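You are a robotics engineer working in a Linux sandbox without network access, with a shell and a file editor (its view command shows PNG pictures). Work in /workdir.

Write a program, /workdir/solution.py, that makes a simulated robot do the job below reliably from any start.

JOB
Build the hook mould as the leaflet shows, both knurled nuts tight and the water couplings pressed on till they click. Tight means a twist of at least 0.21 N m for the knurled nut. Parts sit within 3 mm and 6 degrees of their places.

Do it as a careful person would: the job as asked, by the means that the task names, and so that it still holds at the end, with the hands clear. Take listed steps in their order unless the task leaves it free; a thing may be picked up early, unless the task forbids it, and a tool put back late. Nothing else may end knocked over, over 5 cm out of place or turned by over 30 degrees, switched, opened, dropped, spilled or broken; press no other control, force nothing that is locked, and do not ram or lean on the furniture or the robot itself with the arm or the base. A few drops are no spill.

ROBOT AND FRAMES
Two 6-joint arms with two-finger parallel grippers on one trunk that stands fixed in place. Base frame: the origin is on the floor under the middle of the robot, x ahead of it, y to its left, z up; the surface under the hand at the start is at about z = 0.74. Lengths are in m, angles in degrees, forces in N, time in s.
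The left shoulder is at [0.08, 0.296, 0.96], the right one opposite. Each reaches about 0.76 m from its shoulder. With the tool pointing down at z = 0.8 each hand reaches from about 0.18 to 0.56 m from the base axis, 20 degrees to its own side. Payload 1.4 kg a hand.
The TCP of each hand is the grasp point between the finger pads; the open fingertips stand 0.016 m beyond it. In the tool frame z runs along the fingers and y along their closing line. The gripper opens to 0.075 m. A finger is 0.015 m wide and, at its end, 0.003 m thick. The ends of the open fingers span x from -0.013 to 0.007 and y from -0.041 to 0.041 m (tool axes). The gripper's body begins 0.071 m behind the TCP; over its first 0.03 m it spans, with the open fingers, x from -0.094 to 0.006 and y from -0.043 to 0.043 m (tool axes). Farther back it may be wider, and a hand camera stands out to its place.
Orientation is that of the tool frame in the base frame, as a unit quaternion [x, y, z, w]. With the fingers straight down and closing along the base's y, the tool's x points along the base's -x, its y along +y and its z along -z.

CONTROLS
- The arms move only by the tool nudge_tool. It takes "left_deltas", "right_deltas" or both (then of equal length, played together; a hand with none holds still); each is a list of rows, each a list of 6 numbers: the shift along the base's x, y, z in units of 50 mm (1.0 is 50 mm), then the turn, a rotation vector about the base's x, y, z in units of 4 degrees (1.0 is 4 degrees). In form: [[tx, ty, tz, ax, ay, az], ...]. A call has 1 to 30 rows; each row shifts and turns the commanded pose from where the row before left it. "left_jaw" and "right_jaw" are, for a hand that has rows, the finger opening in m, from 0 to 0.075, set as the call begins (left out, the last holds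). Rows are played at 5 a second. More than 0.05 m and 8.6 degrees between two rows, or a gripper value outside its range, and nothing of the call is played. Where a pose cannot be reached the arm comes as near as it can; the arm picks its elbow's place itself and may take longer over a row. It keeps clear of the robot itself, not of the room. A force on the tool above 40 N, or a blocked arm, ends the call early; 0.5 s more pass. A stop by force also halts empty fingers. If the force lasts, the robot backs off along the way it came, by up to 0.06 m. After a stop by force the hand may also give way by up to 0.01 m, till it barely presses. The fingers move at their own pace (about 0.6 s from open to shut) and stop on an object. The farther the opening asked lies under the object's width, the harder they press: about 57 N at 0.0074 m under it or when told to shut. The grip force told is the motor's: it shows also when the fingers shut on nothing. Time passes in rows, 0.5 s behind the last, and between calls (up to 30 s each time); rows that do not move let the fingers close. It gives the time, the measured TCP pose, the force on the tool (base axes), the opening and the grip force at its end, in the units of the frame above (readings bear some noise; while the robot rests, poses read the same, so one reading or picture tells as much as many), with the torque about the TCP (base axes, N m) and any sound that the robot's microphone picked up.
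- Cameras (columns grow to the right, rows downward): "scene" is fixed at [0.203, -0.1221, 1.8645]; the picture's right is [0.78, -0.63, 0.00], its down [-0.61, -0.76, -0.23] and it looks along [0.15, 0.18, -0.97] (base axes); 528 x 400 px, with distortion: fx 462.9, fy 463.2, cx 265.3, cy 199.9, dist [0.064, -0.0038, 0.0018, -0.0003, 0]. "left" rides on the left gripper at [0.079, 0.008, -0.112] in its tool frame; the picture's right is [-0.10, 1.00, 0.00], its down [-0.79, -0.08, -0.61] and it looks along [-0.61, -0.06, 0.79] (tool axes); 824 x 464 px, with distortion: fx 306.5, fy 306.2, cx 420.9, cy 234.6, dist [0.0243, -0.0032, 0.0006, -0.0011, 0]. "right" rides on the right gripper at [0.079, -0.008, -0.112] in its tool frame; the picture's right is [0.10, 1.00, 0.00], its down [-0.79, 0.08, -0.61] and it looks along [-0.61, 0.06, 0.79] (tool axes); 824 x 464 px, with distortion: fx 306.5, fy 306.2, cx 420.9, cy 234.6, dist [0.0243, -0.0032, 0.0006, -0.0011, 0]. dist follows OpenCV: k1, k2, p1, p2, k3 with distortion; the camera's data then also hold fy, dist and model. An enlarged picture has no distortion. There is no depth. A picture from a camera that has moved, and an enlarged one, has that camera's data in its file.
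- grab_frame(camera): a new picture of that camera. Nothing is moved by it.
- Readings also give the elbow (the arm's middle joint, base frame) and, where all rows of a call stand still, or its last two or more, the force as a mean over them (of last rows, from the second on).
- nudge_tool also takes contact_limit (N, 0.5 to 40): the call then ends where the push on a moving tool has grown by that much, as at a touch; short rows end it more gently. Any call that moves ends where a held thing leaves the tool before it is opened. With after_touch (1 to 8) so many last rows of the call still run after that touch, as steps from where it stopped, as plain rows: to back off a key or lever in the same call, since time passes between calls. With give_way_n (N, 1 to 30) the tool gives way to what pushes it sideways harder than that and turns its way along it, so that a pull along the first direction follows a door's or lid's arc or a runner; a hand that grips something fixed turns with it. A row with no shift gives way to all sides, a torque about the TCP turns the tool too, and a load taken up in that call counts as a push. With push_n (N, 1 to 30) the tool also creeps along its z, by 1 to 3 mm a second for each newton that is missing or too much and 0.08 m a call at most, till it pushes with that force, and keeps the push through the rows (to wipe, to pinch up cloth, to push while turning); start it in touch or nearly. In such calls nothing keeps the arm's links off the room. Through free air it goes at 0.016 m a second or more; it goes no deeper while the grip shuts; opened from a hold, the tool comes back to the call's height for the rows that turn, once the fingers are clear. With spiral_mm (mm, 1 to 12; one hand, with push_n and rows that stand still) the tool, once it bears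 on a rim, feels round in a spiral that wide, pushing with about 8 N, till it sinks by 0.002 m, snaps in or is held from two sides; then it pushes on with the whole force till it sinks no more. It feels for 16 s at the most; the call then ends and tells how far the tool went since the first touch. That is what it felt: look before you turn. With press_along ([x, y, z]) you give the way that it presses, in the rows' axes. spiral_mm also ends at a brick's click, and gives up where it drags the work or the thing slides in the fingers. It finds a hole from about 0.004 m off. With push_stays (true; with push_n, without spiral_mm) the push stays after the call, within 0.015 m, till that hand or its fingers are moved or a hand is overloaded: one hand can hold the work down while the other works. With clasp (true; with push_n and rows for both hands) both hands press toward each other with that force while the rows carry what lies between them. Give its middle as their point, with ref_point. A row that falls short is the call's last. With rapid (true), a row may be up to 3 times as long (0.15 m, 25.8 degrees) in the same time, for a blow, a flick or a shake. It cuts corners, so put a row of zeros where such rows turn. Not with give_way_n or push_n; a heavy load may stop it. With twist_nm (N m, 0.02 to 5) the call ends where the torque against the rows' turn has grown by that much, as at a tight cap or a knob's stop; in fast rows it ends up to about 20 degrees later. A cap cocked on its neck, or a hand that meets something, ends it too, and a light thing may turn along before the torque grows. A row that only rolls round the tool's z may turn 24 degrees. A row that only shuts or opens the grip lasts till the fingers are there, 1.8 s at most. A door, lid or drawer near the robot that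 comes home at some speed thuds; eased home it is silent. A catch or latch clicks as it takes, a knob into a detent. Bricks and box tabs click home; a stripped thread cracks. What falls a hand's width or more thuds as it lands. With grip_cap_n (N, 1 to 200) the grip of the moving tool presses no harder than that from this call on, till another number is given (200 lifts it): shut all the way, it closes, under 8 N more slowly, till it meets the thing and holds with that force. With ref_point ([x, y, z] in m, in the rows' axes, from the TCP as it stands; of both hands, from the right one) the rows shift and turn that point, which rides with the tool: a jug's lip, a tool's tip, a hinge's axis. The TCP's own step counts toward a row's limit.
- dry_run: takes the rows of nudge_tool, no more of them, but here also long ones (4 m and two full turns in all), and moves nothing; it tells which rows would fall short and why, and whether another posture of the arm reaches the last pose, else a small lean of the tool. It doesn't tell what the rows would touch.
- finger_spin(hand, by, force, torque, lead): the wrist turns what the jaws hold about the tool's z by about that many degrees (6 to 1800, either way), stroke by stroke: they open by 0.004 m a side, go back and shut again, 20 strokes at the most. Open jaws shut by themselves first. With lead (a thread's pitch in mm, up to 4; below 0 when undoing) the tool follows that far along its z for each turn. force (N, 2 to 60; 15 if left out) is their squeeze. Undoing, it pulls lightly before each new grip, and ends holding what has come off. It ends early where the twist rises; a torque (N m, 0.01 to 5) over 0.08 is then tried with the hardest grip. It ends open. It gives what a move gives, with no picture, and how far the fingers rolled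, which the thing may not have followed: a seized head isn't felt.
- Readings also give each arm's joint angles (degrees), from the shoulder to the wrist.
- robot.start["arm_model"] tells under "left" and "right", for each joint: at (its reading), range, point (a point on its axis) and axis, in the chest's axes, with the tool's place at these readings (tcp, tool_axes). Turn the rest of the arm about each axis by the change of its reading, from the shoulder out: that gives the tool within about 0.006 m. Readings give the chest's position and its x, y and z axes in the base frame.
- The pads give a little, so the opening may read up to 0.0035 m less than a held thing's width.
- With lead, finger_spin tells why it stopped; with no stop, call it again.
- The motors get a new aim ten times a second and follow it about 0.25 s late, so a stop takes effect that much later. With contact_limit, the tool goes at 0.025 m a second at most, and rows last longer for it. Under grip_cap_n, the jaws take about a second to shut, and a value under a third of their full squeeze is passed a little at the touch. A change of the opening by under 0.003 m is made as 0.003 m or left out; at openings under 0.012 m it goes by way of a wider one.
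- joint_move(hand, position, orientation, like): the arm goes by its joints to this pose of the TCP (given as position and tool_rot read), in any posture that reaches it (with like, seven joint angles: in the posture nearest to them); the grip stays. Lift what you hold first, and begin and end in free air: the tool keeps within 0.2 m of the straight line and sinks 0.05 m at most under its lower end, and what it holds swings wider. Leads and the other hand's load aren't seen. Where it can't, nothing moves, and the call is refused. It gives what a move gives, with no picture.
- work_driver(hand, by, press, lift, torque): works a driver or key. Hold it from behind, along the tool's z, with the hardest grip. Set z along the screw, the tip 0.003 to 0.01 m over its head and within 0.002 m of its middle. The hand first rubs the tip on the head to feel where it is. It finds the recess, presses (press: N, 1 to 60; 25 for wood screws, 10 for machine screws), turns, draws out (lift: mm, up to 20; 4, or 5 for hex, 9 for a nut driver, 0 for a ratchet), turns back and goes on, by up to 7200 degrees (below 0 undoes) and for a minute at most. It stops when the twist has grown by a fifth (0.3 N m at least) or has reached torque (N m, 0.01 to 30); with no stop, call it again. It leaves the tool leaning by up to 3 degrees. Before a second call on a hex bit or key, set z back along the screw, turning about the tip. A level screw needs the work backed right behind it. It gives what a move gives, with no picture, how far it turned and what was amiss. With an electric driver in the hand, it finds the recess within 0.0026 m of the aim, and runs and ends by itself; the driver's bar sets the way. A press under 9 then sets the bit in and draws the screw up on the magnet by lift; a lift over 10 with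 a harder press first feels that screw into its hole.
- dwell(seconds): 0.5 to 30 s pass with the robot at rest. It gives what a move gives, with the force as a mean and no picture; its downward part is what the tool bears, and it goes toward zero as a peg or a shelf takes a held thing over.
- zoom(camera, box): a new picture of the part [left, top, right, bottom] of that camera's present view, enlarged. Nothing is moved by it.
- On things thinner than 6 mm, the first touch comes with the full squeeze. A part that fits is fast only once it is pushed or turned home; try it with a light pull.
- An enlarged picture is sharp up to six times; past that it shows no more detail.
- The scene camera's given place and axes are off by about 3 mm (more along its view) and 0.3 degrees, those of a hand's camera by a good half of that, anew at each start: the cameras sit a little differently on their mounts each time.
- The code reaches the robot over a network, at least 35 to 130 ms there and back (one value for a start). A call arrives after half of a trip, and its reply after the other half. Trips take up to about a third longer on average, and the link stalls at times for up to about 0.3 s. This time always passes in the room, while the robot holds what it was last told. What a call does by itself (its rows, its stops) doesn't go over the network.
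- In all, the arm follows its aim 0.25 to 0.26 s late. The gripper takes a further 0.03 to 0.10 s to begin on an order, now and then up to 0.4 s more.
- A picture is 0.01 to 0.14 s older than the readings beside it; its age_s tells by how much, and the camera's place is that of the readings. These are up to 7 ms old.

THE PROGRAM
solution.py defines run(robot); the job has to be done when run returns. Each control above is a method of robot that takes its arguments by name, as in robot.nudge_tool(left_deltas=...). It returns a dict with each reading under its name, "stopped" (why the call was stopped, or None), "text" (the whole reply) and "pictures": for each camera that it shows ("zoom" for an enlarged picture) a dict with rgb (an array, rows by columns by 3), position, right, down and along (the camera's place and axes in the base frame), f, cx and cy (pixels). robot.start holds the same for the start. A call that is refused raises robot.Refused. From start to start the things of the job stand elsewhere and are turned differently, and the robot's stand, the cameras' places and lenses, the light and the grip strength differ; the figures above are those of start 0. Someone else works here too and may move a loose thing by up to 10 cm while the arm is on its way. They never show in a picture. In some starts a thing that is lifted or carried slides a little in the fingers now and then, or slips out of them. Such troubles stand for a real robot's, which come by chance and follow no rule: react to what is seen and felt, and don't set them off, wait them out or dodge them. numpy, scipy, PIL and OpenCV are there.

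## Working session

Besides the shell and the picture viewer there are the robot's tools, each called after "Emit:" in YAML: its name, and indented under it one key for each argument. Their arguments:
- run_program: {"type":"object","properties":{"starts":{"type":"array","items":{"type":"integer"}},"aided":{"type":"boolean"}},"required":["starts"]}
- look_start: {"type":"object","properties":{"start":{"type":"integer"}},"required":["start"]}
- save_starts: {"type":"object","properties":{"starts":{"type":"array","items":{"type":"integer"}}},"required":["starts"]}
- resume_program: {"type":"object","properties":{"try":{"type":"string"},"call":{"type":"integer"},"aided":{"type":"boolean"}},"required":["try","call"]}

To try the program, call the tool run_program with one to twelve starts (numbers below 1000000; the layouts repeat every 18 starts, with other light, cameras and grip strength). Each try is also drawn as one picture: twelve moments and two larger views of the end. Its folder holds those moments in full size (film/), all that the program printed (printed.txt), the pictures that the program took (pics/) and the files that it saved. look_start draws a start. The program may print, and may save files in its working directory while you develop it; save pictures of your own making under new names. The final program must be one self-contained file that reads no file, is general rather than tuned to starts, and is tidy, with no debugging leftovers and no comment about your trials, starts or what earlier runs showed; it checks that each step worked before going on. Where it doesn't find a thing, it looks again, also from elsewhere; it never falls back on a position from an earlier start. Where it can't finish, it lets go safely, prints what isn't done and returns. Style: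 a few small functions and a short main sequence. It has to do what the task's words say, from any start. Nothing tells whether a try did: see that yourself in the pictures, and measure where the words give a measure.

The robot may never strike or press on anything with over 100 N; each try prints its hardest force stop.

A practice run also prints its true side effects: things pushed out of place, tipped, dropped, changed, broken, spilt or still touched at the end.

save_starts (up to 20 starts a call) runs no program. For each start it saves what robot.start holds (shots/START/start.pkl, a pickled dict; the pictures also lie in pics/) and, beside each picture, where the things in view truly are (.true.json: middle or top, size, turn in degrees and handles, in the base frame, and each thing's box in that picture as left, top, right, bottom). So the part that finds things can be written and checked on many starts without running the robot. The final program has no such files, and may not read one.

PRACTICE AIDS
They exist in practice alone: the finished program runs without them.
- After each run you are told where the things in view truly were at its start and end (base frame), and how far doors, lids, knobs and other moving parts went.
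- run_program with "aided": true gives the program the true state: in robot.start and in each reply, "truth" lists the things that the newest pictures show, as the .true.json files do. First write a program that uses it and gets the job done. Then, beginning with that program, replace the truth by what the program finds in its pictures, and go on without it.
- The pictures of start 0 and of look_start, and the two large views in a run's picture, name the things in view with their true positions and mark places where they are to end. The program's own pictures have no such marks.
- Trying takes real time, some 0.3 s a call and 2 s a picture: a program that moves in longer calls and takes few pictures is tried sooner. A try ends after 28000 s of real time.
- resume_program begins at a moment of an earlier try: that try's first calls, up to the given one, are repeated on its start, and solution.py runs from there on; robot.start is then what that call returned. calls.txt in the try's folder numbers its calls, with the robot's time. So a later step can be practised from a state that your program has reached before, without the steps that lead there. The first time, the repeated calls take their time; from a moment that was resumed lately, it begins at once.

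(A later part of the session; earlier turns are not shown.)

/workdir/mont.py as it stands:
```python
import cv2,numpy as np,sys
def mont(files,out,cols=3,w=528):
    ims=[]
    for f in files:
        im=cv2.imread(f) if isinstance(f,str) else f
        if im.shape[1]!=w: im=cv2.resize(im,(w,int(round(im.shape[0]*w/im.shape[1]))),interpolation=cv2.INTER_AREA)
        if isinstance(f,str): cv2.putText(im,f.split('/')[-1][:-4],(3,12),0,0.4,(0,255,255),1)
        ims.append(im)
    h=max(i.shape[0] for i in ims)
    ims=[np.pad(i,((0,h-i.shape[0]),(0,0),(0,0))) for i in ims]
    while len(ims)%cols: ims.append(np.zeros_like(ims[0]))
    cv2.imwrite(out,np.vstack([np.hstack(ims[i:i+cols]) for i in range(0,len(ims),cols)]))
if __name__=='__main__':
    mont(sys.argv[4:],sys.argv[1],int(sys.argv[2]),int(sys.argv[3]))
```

Emit:
run_program:
  starts: [36,37,38,39,40,41,42,43,44]

```text
start 36: the program ran to its end; ended at 53 s after 28 calls; force stops 0; side effects: none; picture: runs/012_start36/film.png
truly, at the start (base frame, m): mould base middle [0.41, 0.09, 0.789], turned -90.0 degrees; spacer block middle [0.553, 0.272, 0.755], turned -82.0 degrees; return spring middle [0.323, 0.286, 0.75], turned 169.0 degrees; spacer block middle [0.257, -0.043, 0.755], turned -83.0 degrees; return spring middle [0.36, -0.1, 0.75], turned 154.0 degrees; ejector plate middle [0.536, 0.144, 0.767], turned 124.0 degrees; pocket plate middle [0.561, 0.487, 0.748], turned 45.0 degrees; cavity insert middle [0.255, 0.303, 0.748], turned 38.0 degrees; cavity insert middle [0.381, 0.305, 0.748], turned 118.0 degrees; cavity insert middle [0.423, -0.173, 0.748], turned -179.0 degrees; cavity insert middle [0.296, -0.221, 0.748], turned -155.0 degrees; runner bar middle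 [0.299, 0.178, 0.748], turned 143.0 degrees; cover plate middle [0.502, -0.187, 0.751], turned -91.0 degrees; sprue bush middle [0.239, 0.085, 0.755], turned 87.0 degrees; locating ring middle [0.375, -0.343, 0.745], turned -124.0 degrees; knurled nut middle [0.347, 0.475, 0.747], turned -21.0 degrees
truly, at the end (base frame, m): mould base middle [0.41, 0.09, 0.789], turned -90.0 degrees; spacer block middle [0.553, 0.272, 0.755], turned -82.0 degrees; return spring middle [0.323, 0.286, 0.75], turned 169.0 degrees; spacer block middle [0.257, -0.043, 0.755], turned -83.0 degrees; return spring middle [0.36, -0.1, 0.75], turned 154.0 degrees; ejector plate middle [0.536, 0.144, 0.767], turned 124.0 degrees; pocket plate middle [0.561, 0.487, 0.748], turned 45.0 degrees; cavity insert middle [0.255, 0.303, 0.748], turned 38.0 degrees; cavity insert middle [0.381, 0.305, 0.748], turned 118.0 degrees; cavity insert middle [0.423, -0.173, 0.748], turned -179.0 degrees; cavity insert middle [0.296, -0.221, 0.748], turned -155.0 degrees; runner bar middle [0.299, 0.178, 0.748], turned 143.0 degrees; cover plate middle [0.502, -0.187, 0.751], turned -91.0 degrees; sprue bush middle [0.239, 0.085, 0.755], turned 87.0 degrees; locating ring middle [0.375, -0.343, 0.745], turned -124.0 degrees; knurled nut middle [0.347, 0.475, 0.747], turned -21.0 degrees

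start 37: the program ran to its end; ended at 50 s after 28 calls; force stops 0; side effects: none; picture: runs/012_start37/film.png
truly, at the start (base frame, m): mould base middle [0.439, -0.015, 0.789], turned -95.0 degrees; spacer block middle [0.401, 0.449, 0.755], turned -134.0 degrees; return spring middle [0.412, 0.286, 0.75], turned -44.0 degrees; spacer block middle [0.439, -0.194, 0.755], turned 106.0 degrees; return spring middle [0.677, -0.195, 0.75], turned 56.0 degrees; ejector plate middle [0.55, 0.011, 0.767], turned 92.0 degrees; pocket plate middle [0.633, 0.108, 0.748], turned 92.0 degrees; cavity insert middle [0.72, 0.298, 0.748], turned 53.0 degrees; cavity insert middle [0.547, 0.162, 0.748], turned 167.0 degrees; cavity insert middle [0.325, 0.07, 0.748], turned -134.0 degrees; cavity insert middle [0.403, -0.33, 0.748], turned -70.0 degrees; runner bar middle [0.662, -0.092, 0.748], turned -29.0 degrees; cover plate middle [0.569, -0.217, 0.751], turned -88.0 degrees; sprue bush middle [0.287, -0.17, 0.755], turned 112.0 degrees; locating ring middle [0.322, -0.352, 0.745], turned 91.0 degrees; knurled nut middle [0.655, 0.338, 0.747], turned -168.0 degrees
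truly, at the end (base frame, m): mould base middle [0.439, -0.015, 0.789], turned -95.0 degrees; spacer block middle [0.401, 0.449, 0.755], turned -134.0 degrees; return spring middle [0.412, 0.286, 0.75], turned -44.0 degrees; spacer block middle [0.439, -0.194, 0.755], turned 106.0 degrees; return spring middle [0.677, -0.195, 0.75], turned 56.0 degrees; ejector plate middle [0.55, 0.011, 0.767], turned 92.0 degrees; pocket plate middle [0.633, 0.108, 0.748], turned 92.0 degrees; cavity insert middle [0.72, 0.298, 0.748], turned 53.0 degrees; cavity insert middle [0.547, 0.162, 0.748], turned 167.0 degrees; cavity insert middle [0.325, 0.07, 0.748], turned -134.0 degrees; cavity insert middle [0.403, -0.33, 0.748], turned -70.0 degrees; runner bar middle [0.662, -0.092, 0.748], turned -29.0 degrees; cover plate middle [0.569, -0.217, 0.751], turned -88.0 degrees; sprue bush middle [0.287, -0.17, 0.755], turned 112.0 degrees; locating ring middle [0.322, -0.352, 0.745], turned 91.0 degrees; knurled nut middle [0.655, 0.338, 0.747], turned -168.0 degrees

start 38: the program ran to its end; ended at 51 s after 28 calls; force stops 0; side effects: none; picture: runs/012_start38/film.png
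truly, at the start (base frame, m): mould base middle [0.494, -0.086, 0.789], turned -92.0 degrees; spacer block middle [0.441, 0.172, 0.755], turned 136.0 degrees; return spring middle [0.38, 0.16, 0.75], turned 101.0 degrees; spacer block middle [0.481, -0.282, 0.755], turned -169.0 degrees; return spring middle [0.268, -0.12, 0.75], turned 162.0 degrees; ejector plate middle [0.611, -0.041, 0.767], turned -70.0 degrees; pocket plate middle [0.544, 0.192, 0.748], turned -94.0 degrees; cavity insert middle [0.349, 0.215, 0.748], turned 140.0 degrees; cavity insert middle [0.393, 0.023, 0.748], turned 107.0 degrees; cavity insert middle [0.393, -0.387, 0.748], turned -82.0 degrees; cavity insert middle [0.321, -0.387, 0.748], turned 16.0 degrees; runner bar middle [0.413, -0.294, 0.748], turned 110.0 degrees; cover plate middle [0.611, -0.372, 0.751], turned 177.0 degrees; sprue bush middle [0.323, 0.135, 0.755], turned -86.0 degrees; locating ring middle [0.605, -0.482, 0.745], turned -89.0 degrees; knurled nut middle [0.6, 0.385, 0.747], turned 159.0 degrees
truly, at the end (base frame, m): mould base middle [0.494, -0.086, 0.789], turned -92.0 degrees; spacer block middle [0.441, 0.172, 0.755], turned 136.0 degrees; return spring middle [0.38, 0.16, 0.75], turned 101.0 degrees; spacer block middle [0.481, -0.282, 0.755], turned -169.0 degrees; return spring middle [0.268, -0.12, 0.75], turned 162.0 degrees; ejector plate middle [0.611, -0.041, 0.767], turned -70.0 degrees; pocket plate middle [0.544, 0.192, 0.748], turned -94.0 degrees; cavity insert middle [0.349, 0.215, 0.748], turned 140.0 degrees; cavity insert middle [0.393, 0.023, 0.748], turned 107.0 degrees; cavity insert middle [0.393, -0.387, 0.748], turned -82.0 degrees; cavity insert middle [0.321, -0.387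, 0.748], turned 16.0 degrees; runner bar middle [0.413, -0.294, 0.748], turned 110.0 degrees; cover plate middle [0.611, -0.372, 0.751], turned 177.0 degrees; sprue bush middle [0.323, 0.135, 0.755], turned -86.0 degrees; locating ring middle [0.605, -0.482, 0.745], turned -89.0 degrees; knurled nut middle [0.6, 0.385, 0.747], turned 159.0 degrees

start 39: the program ran to its end; ended at 54 s after 28 calls; force stops 0; side effects: none; picture: runs/012_start39/film.png
truly, at the start (base frame, m): mould base middle [0.346, -0.063, 0.789], turned -93.0 degrees; spacer block middle [0.378, 0.405, 0.755], turned -50.0 degrees; return spring middle [0.226, -0.025, 0.75], turned -40.0 degrees; spacer block middle [0.316, -0.241, 0.755], turned -109.0 degrees; return spring middle [0.198, -0.141, 0.75], turned -174.0 degrees; ejector plate middle [0.484, -0.079, 0.767], turned -86.0 degrees; pocket plate middle [0.461, 0.182, 0.748], turned -90.0 degrees; cavity insert middle [0.219, 0.074, 0.748], turned 150.0 degrees; cavity insert middle [0.335, 0.155, 0.748], turned 140.0 degrees; cavity insert middle [0.198, -0.204, 0.748], turned 162.0 degrees; cavity insert middle [0.355, -0.415, 0.748], turned -79.0 degrees; runner bar middle [0.39, 0.145, 0.748], turned -170.0 degrees; cover plate middle [0.496, -0.317, 0.751], turned -99.0 degrees; sprue bush middle [0.548, -0.083, 0.755], turned 26.0 degrees; locating ring middle [0.394, -0.334, 0.745], turned -133.0 degrees; knurled nut middle [0.554, 0.189, 0.747], turned 167.0 degrees
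truly, at the end (base frame, m): mould base middle [0.346, -0.063, 0.789], turned -93.0 degrees; spacer block middle [0.378, 0.405, 0.755], turned -50.0 degrees; return spring middle [0.226, -0.025, 0.75], turned -40.0 degrees; spacer block middle [0.316, -0.241, 0.755], turned -109.0 degrees; return spring middle [0.198, -0.141, 0.75], turned -174.0 degrees; ejector plate middle [0.484, -0.079, 0.767], turned -86.0 degrees; pocket plate middle [0.461, 0.182, 0.748], turned -90.0 degrees; cavity insert middle [0.219, 0.074, 0.748], turned 150.0 degrees; cavity insert middle [0.335, 0.155, 0.748], turned 140.0 degrees; cavity insert middle [0.198, -0.204, 0.748], turned 162.0 degrees; cavity insert middle [0.355, -0.415, 0.748], turned -79.0 degrees; runner bar middle [0.39, 0.145, 0.748], turned -170.0 degrees; cover plate middle [0.496, -0.317, 0.751], turned -99.0 degrees; sprue bush middle [0.548, -0.083, 0.755], turned 26.0 degrees; locating ring middle [0.394, -0.334, 0.745], turned -133.0 degrees; knurled nut middle [0.554, 0.189, 0.747], turned 167.0 degrees

start 40: the program ran to its end; ended at 52 s after 28 calls; force stops 0; side effects: none; picture: runs/012_start40/film.png
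truly, at the start (base frame, m): mould base middle [0.504, 0.11, 0.789], turned -91.0 degrees; spacer block middle [0.614, 0.179, 0.755], turned -12.0 degrees; return spring middle [0.428, 0.17, 0.75], turned -106.0 degrees; spacer block middle [0.56, -0.09, 0.755], turned -44.0 degrees; return spring middle [0.461, -0.057, 0.75], turned 102.0 degrees; ejector plate middle [0.646, 0.031, 0.767], turned 96.0 degrees; pocket plate middle [0.618, 0.498, 0.748], turned -175.0 degrees; cavity insert middle [0.361, 0.228, 0.748], turned 119.0 degrees; cavity insert middle [0.349, 0.439, 0.748], turned 90.0 degrees; cavity insert middle [0.389, -0.017, 0.748], turned -154.0 degrees; cavity insert middle [0.373, 0.158, 0.748], turned 2.0 degrees; runner bar middle [0.463, 0.363, 0.748], turned -56.0 degrees; cover plate middle [0.632, -0.218, 0.751], turned 162.0 degrees; sprue bush middle [0.438, -0.228, 0.755], turned -176.0 degrees; locating ring middle [0.447, -0.169, 0.745], turned -31.0 degrees; knurled nut middle [0.321, 0.058, 0.747], turned -88.0 degrees
truly, at the end (base frame, m): mould base middle [0.504, 0.11, 0.789], turned -91.0 degrees; spacer block middle [0.614, 0.179, 0.755], turned -12.0 degrees; return spring middle [0.428, 0.17, 0.75], turned -106.0 degrees; spacer block middle [0.56, -0.09, 0.755], turned -44.0 degrees; return spring middle [0.461, -0.057, 0.75], turned 102.0 degrees; ejector plate middle [0.646, 0.031, 0.767], turned 96.0 degrees; pocket plate middle [0.618, 0.498, 0.748], turned -175.0 degrees; cavity insert middle [0.361, 0.228, 0.748], turned 119.0 degrees; cavity insert middle [0.349, 0.439, 0.748], turned 90.0 degrees; cavity insert middle [0.389, -0.017, 0.748], turned -154.0 degrees; cavity insert middle [0.373, 0.158, 0.748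], turned 2.0 degrees; runner bar middle [0.463, 0.363, 0.748], turned -56.0 degrees; cover plate middle [0.632, -0.218, 0.751], turned 162.0 degrees; sprue bush middle [0.438, -0.228, 0.755], turned -176.0 degrees; locating ring middle [0.447, -0.169, 0.745], turned -31.0 degrees; knurled nut middle [0.321, 0.058, 0.747], turned -88.0 degrees

start 41: the program ran to its end; ended at 54 s after 28 calls; force stops 0; side effects: none; picture: runs/012_start41/film.png
truly, at the start (base frame, m): mould base middle [0.344, 0.041, 0.789], turned -82.0 degrees; spacer block middle [0.21, 0.303, 0.755], turned 100.0 degrees; return spring middle [0.226, 0.238, 0.75], turned -128.0 degrees; spacer block middle [0.474, -0.043, 0.755], turned -65.0 degrees; return spring middle [0.245, -0.397, 0.75], turned 147.0 degrees; ejector plate middle [0.481, 0.097, 0.767], turned -94.0 degrees; pocket plate middle [0.378, 0.475, 0.748], turned -93.0 degrees; cavity insert middle [0.235, 0.42, 0.748], turned 7.0 degrees; cavity insert middle [0.452, 0.253, 0.748], turned 92.0 degrees; cavity insert middle [0.195, -0.093, 0.748], turned -119.0 degrees; cavity insert middle [0.341, -0.247, 0.748], turned -103.0 degrees; runner bar middle [0.342, 0.242, 0.748], turned -151.0 degrees; cover plate middle [0.511, -0.303, 0.751], turned -123.0 degrees; sprue bush middle [0.413, -0.138, 0.755], turned 96.0 degrees; locating ring middle [0.222, -0.242, 0.745], turned 65.0 degrees; knurled nut middle [0.498, 0.331, 0.747], turned 36.0 degrees
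truly, at the end (base frame, m): mould base middle [0.344, 0.041, 0.789], turned -82.0 degrees; spacer block middle [0.21, 0.303, 0.755], turned 100.0 degrees; return spring middle [0.226, 0.238, 0.75], turned -128.0 degrees; spacer block middle [0.474, -0.043, 0.755], turned -65.0 degrees; return spring middle [0.245, -0.397, 0.75], turned 147.0 degrees; ejector plate middle [0.481, 0.097, 0.767], turned -94.0 degrees; pocket plate middle [0.378, 0.475, 0.748], turned -93.0 degrees; cavity insert middle [0.235, 0.42, 0.748], turned 7.0 degrees; cavity insert middle [0.452, 0.253, 0.748], turned 92.0 degrees; cavity insert middle [0.195, -0.093, 0.748], turned -119.0 degrees; cavity insert middle [0.341, -0.247, 0.748], turned -103.0 degrees; runner bar middle [0.342, 0.242, 0.748], turned -151.0 degrees; cover plate middle [0.511, -0.303, 0.751], turned -123.0 degrees; sprue bush middle [0.413, -0.138, 0.755], turned 96.0 degrees; locating ring middle [0.222, -0.242, 0.745], turned 65.0 degrees; knurled nut middle [0.498, 0.331, 0.747], turned 36.0 degrees

start 42: the program ran to its end; ended at 53 s after 28 calls; force stops 0; side effects: none; picture: runs/012_start42/film.png
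truly, at the start (base frame, m): mould base middle [0.475, 0.045, 0.789], turned -96.0 degrees; spacer block middle [0.344, 0.226, 0.755], turned -13.0 degrees; return spring middle [0.391, 0.177, 0.75], turned 94.0 degrees; spacer block middle [0.573, -0.144, 0.755], turned 163.0 degrees; return spring middle [0.387, -0.101, 0.75], turned -176.0 degrees; ejector plate middle [0.593, 0.008, 0.767], turned -95.0 degrees; pocket plate middle [0.606, 0.312, 0.748], turned 101.0 degrees; cavity insert middle [0.282, 0.36, 0.748], turned -115.0 degrees; cavity insert middle [0.497, 0.401, 0.748], turned -65.0 degrees; cavity insert middle [0.33, -0.077, 0.748], turned 29.0 degrees; cavity insert middle [0.467, -0.248, 0.748], turned -34.0 degrees; runner bar middle [0.28, 0.288, 0.748], turned 10.0 degrees; cover plate middle [0.643, -0.252, 0.751], turned -16.0 degrees; sprue bush middle [0.325, -0.219, 0.755], turned -105.0 degrees; locating ring middle [0.327, -0.312, 0.745], turned -91.0 degrees; knurled nut middle [0.483, 0.289, 0.747], turned 21.0 degrees
truly, at the end (base frame, m): mould base middle [0.475, 0.045, 0.789], turned -96.0 degrees; spacer block middle [0.344, 0.226, 0.755], turned -13.0 degrees; return spring middle [0.391, 0.177, 0.75], turned 94.0 degrees; spacer block middle [0.573, -0.144, 0.755], turned 163.0 degrees; return spring middle [0.387, -0.101, 0.75], turned -176.0 degrees; ejector plate middle [0.593, 0.008, 0.767], turned -95.0 degrees; pocket plate middle [0.606, 0.312, 0.748], turned 101.0 degrees; cavity insert middle [0.282, 0.36, 0.748], turned -115.0 degrees; cavity insert middle [0.497, 0.401, 0.748], turned -65.0 degrees; cavity insert middle [0.33, -0.077, 0.748], turned 29.0 degrees; cavity insert middle [0.467, -0.248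, 0.748], turned -34.0 degrees; runner bar middle [0.28, 0.288, 0.748], turned 10.0 degrees; cover plate middle [0.643, -0.252, 0.751], turned -16.0 degrees; sprue bush middle [0.325, -0.219, 0.755], turned -105.0 degrees; locating ring middle [0.327, -0.312, 0.745], turned -91.0 degrees; knurled nut middle [0.483, 0.289, 0.747], turned 21.0 degrees

start 43: the program ran to its end; ended at 54 s after 28 calls; force stops 0; side effects: none; picture: runs/012_start43/film.png
truly, at the start (base frame, m): mould base middle [0.447, 0.008, 0.789], turned -97.0 degrees; spacer block middle [0.298, 0.403, 0.755], turned 41.0 degrees; return spring middle [0.617, 0.189, 0.75], turned -67.0 degrees; spacer block middle [0.449, -0.183, 0.755], turned -154.0 degrees; return spring middle [0.337, -0.296, 0.75], turned -68.0 degrees; ejector plate middle [0.519, 0.257, 0.767], turned 87.0 degrees; pocket plate middle [0.466, 0.499, 0.748], turned -171.0 degrees; cavity insert middle [0.376, 0.236, 0.748], turned -39.0 degrees; cavity insert middle [0.352, 0.08, 0.748], turned 91.0 degrees; cavity insert middle [0.293, -0.088, 0.748], turned -113.0 degrees; cavity insert middle [0.546, 0.063, 0.748], turned 5.0 degrees; runner bar middle [0.636, -0.094, 0.748], turned -99.0 degrees; cover plate middle [0.613, -0.252, 0.751], turned -82.0 degrees; sprue bush middle [0.291, -0.233, 0.755], turned 30.0 degrees; locating ring middle [0.366, -0.428, 0.745], turned 50.0 degrees; knurled nut middle [0.632, 0.413, 0.747], turned 31.0 degrees
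truly, at the end (base frame, m): mould base middle [0.447, 0.008, 0.789], turned -97.0 degrees; spacer block middle [0.298, 0.403, 0.755], turned 41.0 degrees; return spring middle [0.617, 0.189, 0.75], turned -67.0 degrees; spacer block middle [0.449, -0.183, 0.755], turned -154.0 degrees; return spring middle [0.337, -0.296, 0.75], turned -68.0 degrees; ejector plate middle [0.519, 0.257, 0.767], turned 87.0 degrees; pocket plate middle [0.466, 0.499, 0.748], turned -171.0 degrees; cavity insert middle [0.376, 0.236, 0.748], turned -39.0 degrees; cavity insert middle [0.352, 0.08, 0.748], turned 91.0 degrees; cavity insert middle [0.293, -0.088, 0.748], turned -113.0 degrees; cavity insert middle [0.546, 0.063, 0.748], turned 5.0 degrees; runner bar middle [0.636, -0.094, 0.748], turned -99.0 degrees; cover plate middle [0.613, -0.252, 0.751], turned -82.0 degrees; sprue bush middle [0.291, -0.233, 0.755], turned 30.0 degrees; locating ring middle [0.366, -0.428, 0.745], turned 50.0 degrees; knurled nut middle [0.632, 0.413, 0.747], turned 31.0 degrees

start 44: the program ran to its end; ended at 53 s after 28 calls; force stops 0; side effects: none; picture: runs/012_start44/film.png
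truly, at the start (base frame, m): mould base middle [0.429, 0.049, 0.789], turned -93.0 degrees; spacer block middle [0.313, 0.22, 0.755], turned 97.0 degrees; return spring middle [0.296, 0.121, 0.75], turned -110.0 degrees; spacer block middle [0.282, -0.392, 0.755], turned 17.0 degrees; return spring middle [0.347, -0.219, 0.75], turned 153.0 degrees; ejector plate middle [0.554, 0.055, 0.767], turned -81.0 degrees; pocket plate middle [0.539, 0.471, 0.748], turned -69.0 degrees; cavity insert middle [0.315, 0.523, 0.748], turned 78.0 degrees; cavity insert middle [0.408, 0.335, 0.748], turned -100.0 degrees; cavity insert middle [0.238, 0.06, 0.748], turned -172.0 degrees; cavity insert middle [0.384, -0.133, 0.748], turned -138.0 degrees; runner bar middle [0.259, -0.091, 0.748], turned -146.0 degrees; cover plate middle [0.51, -0.225, 0.751], turned -75.0 degrees; sprue bush middle [0.421, -0.213, 0.755], turned -82.0 degrees; locating ring middle [0.241, -0.305, 0.745], turned 71.0 degrees; knurled nut middle [0.504, 0.283, 0.747], turned 27.0 degrees
truly, at the end (base frame, m): mould base middle [0.429, 0.049, 0.789], turned -93.0 degrees; spacer block middle [0.313, 0.22, 0.755], turned 97.0 degrees; return spring middle [0.296, 0.121, 0.75], turned -110.0 degrees; spacer block middle [0.282, -0.392, 0.755], turned 17.0 degrees; return spring middle [0.347, -0.219, 0.75], turned 153.0 degrees; ejector plate middle [0.554, 0.055, 0.767], turned -81.0 degrees; pocket plate middle [0.539, 0.471, 0.748], turned -69.0 degrees; cavity insert middle [0.315, 0.523, 0.748], turned 78.0 degrees; cavity insert middle [0.408, 0.335, 0.748], turned -100.0 degrees; cavity insert middle [0.238, 0.06, 0.748], turned -172.0 degrees; cavity insert middle [0.384, -0.133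, 0.748], turned -138.0 degrees; runner bar middle [0.259, -0.091, 0.748], turned -146.0 degrees; cover plate middle [0.51, -0.225, 0.751], turned -75.0 degrees; sprue bush middle [0.421, -0.213, 0.755], turned -82.0 degrees; locating ring middle [0.241, -0.305, 0.745], turned 71.0 degrees; knurled nut middle [0.504, 0.283, 0.747], turned 27.0 degrees
```

```bash
cd /workdir && ls runs/012_start37/pics | head -40; python3 mont.py tmp/z.png 3 620 runs/012_start37/pics/0{0[1-9],1[0-2]}_*.png
```

```text
000_left.json
000_left.png
000_right.json
000_right.png
000_scene.json
000_scene.png
003_left.json
003_left.png
006_left.json
006_left.png
008_left.json
008_left.png
011_left.json
011_left.png
013_left.json
013_left.png
016_left.json
016_left.png
020_right.json
020_right.png
022_right.json
022_right.png
025_right.json
025_right.png
027_right.json
027_right.png
030_right.json
030_right.png
032_right.json
032_right.png
035_scene.json
035_scene.png
```

View /workdir/tmp/z.png

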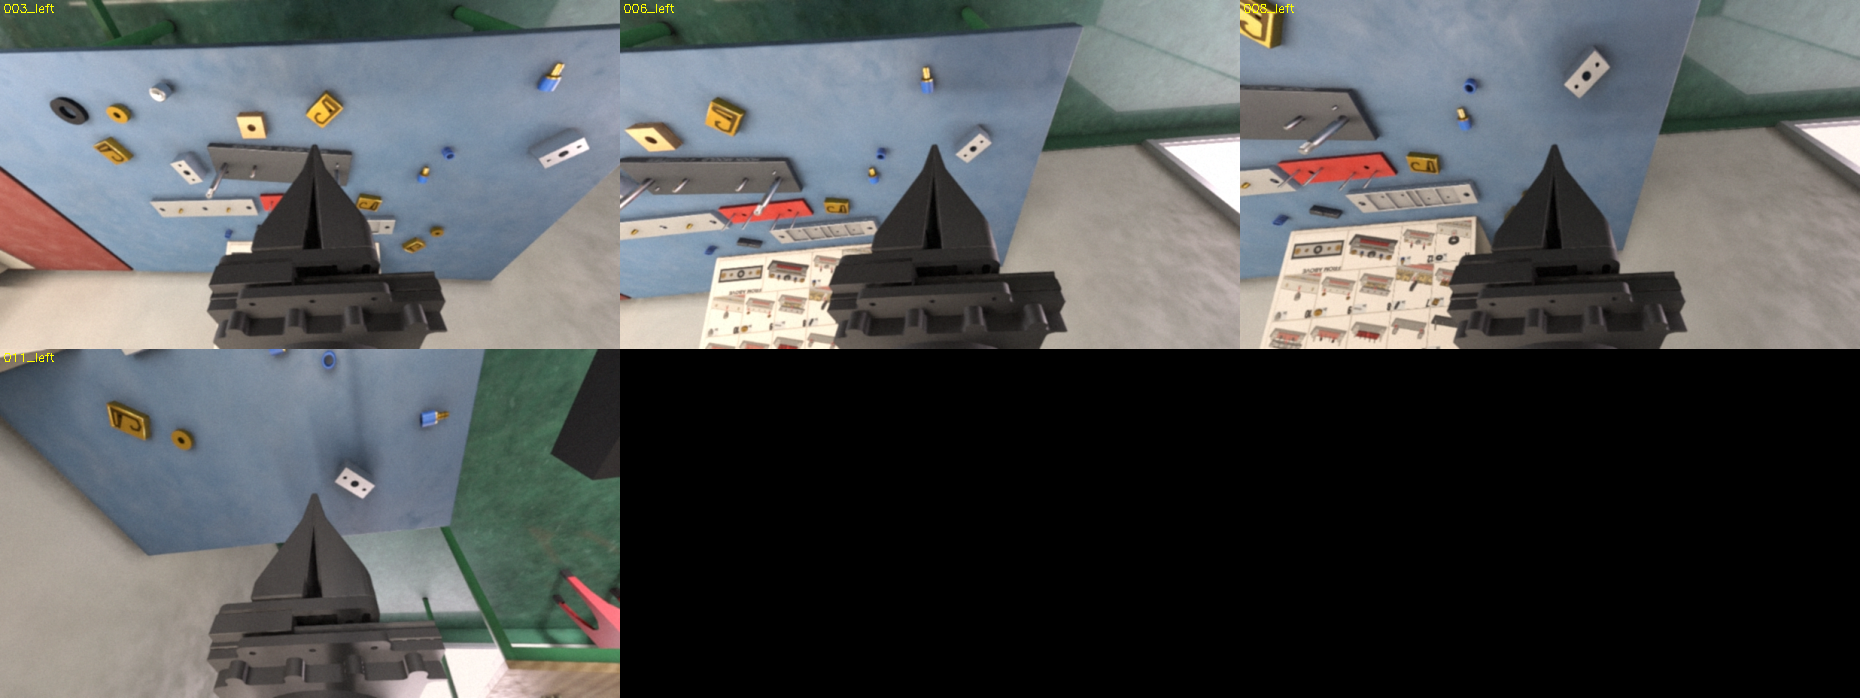

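```bash
cd /workdir && python3 mont.py tmp/z.png 2 800 runs/012_start37/pics/0{13,16,30,32}_*.png
```

```text
(no output)
```

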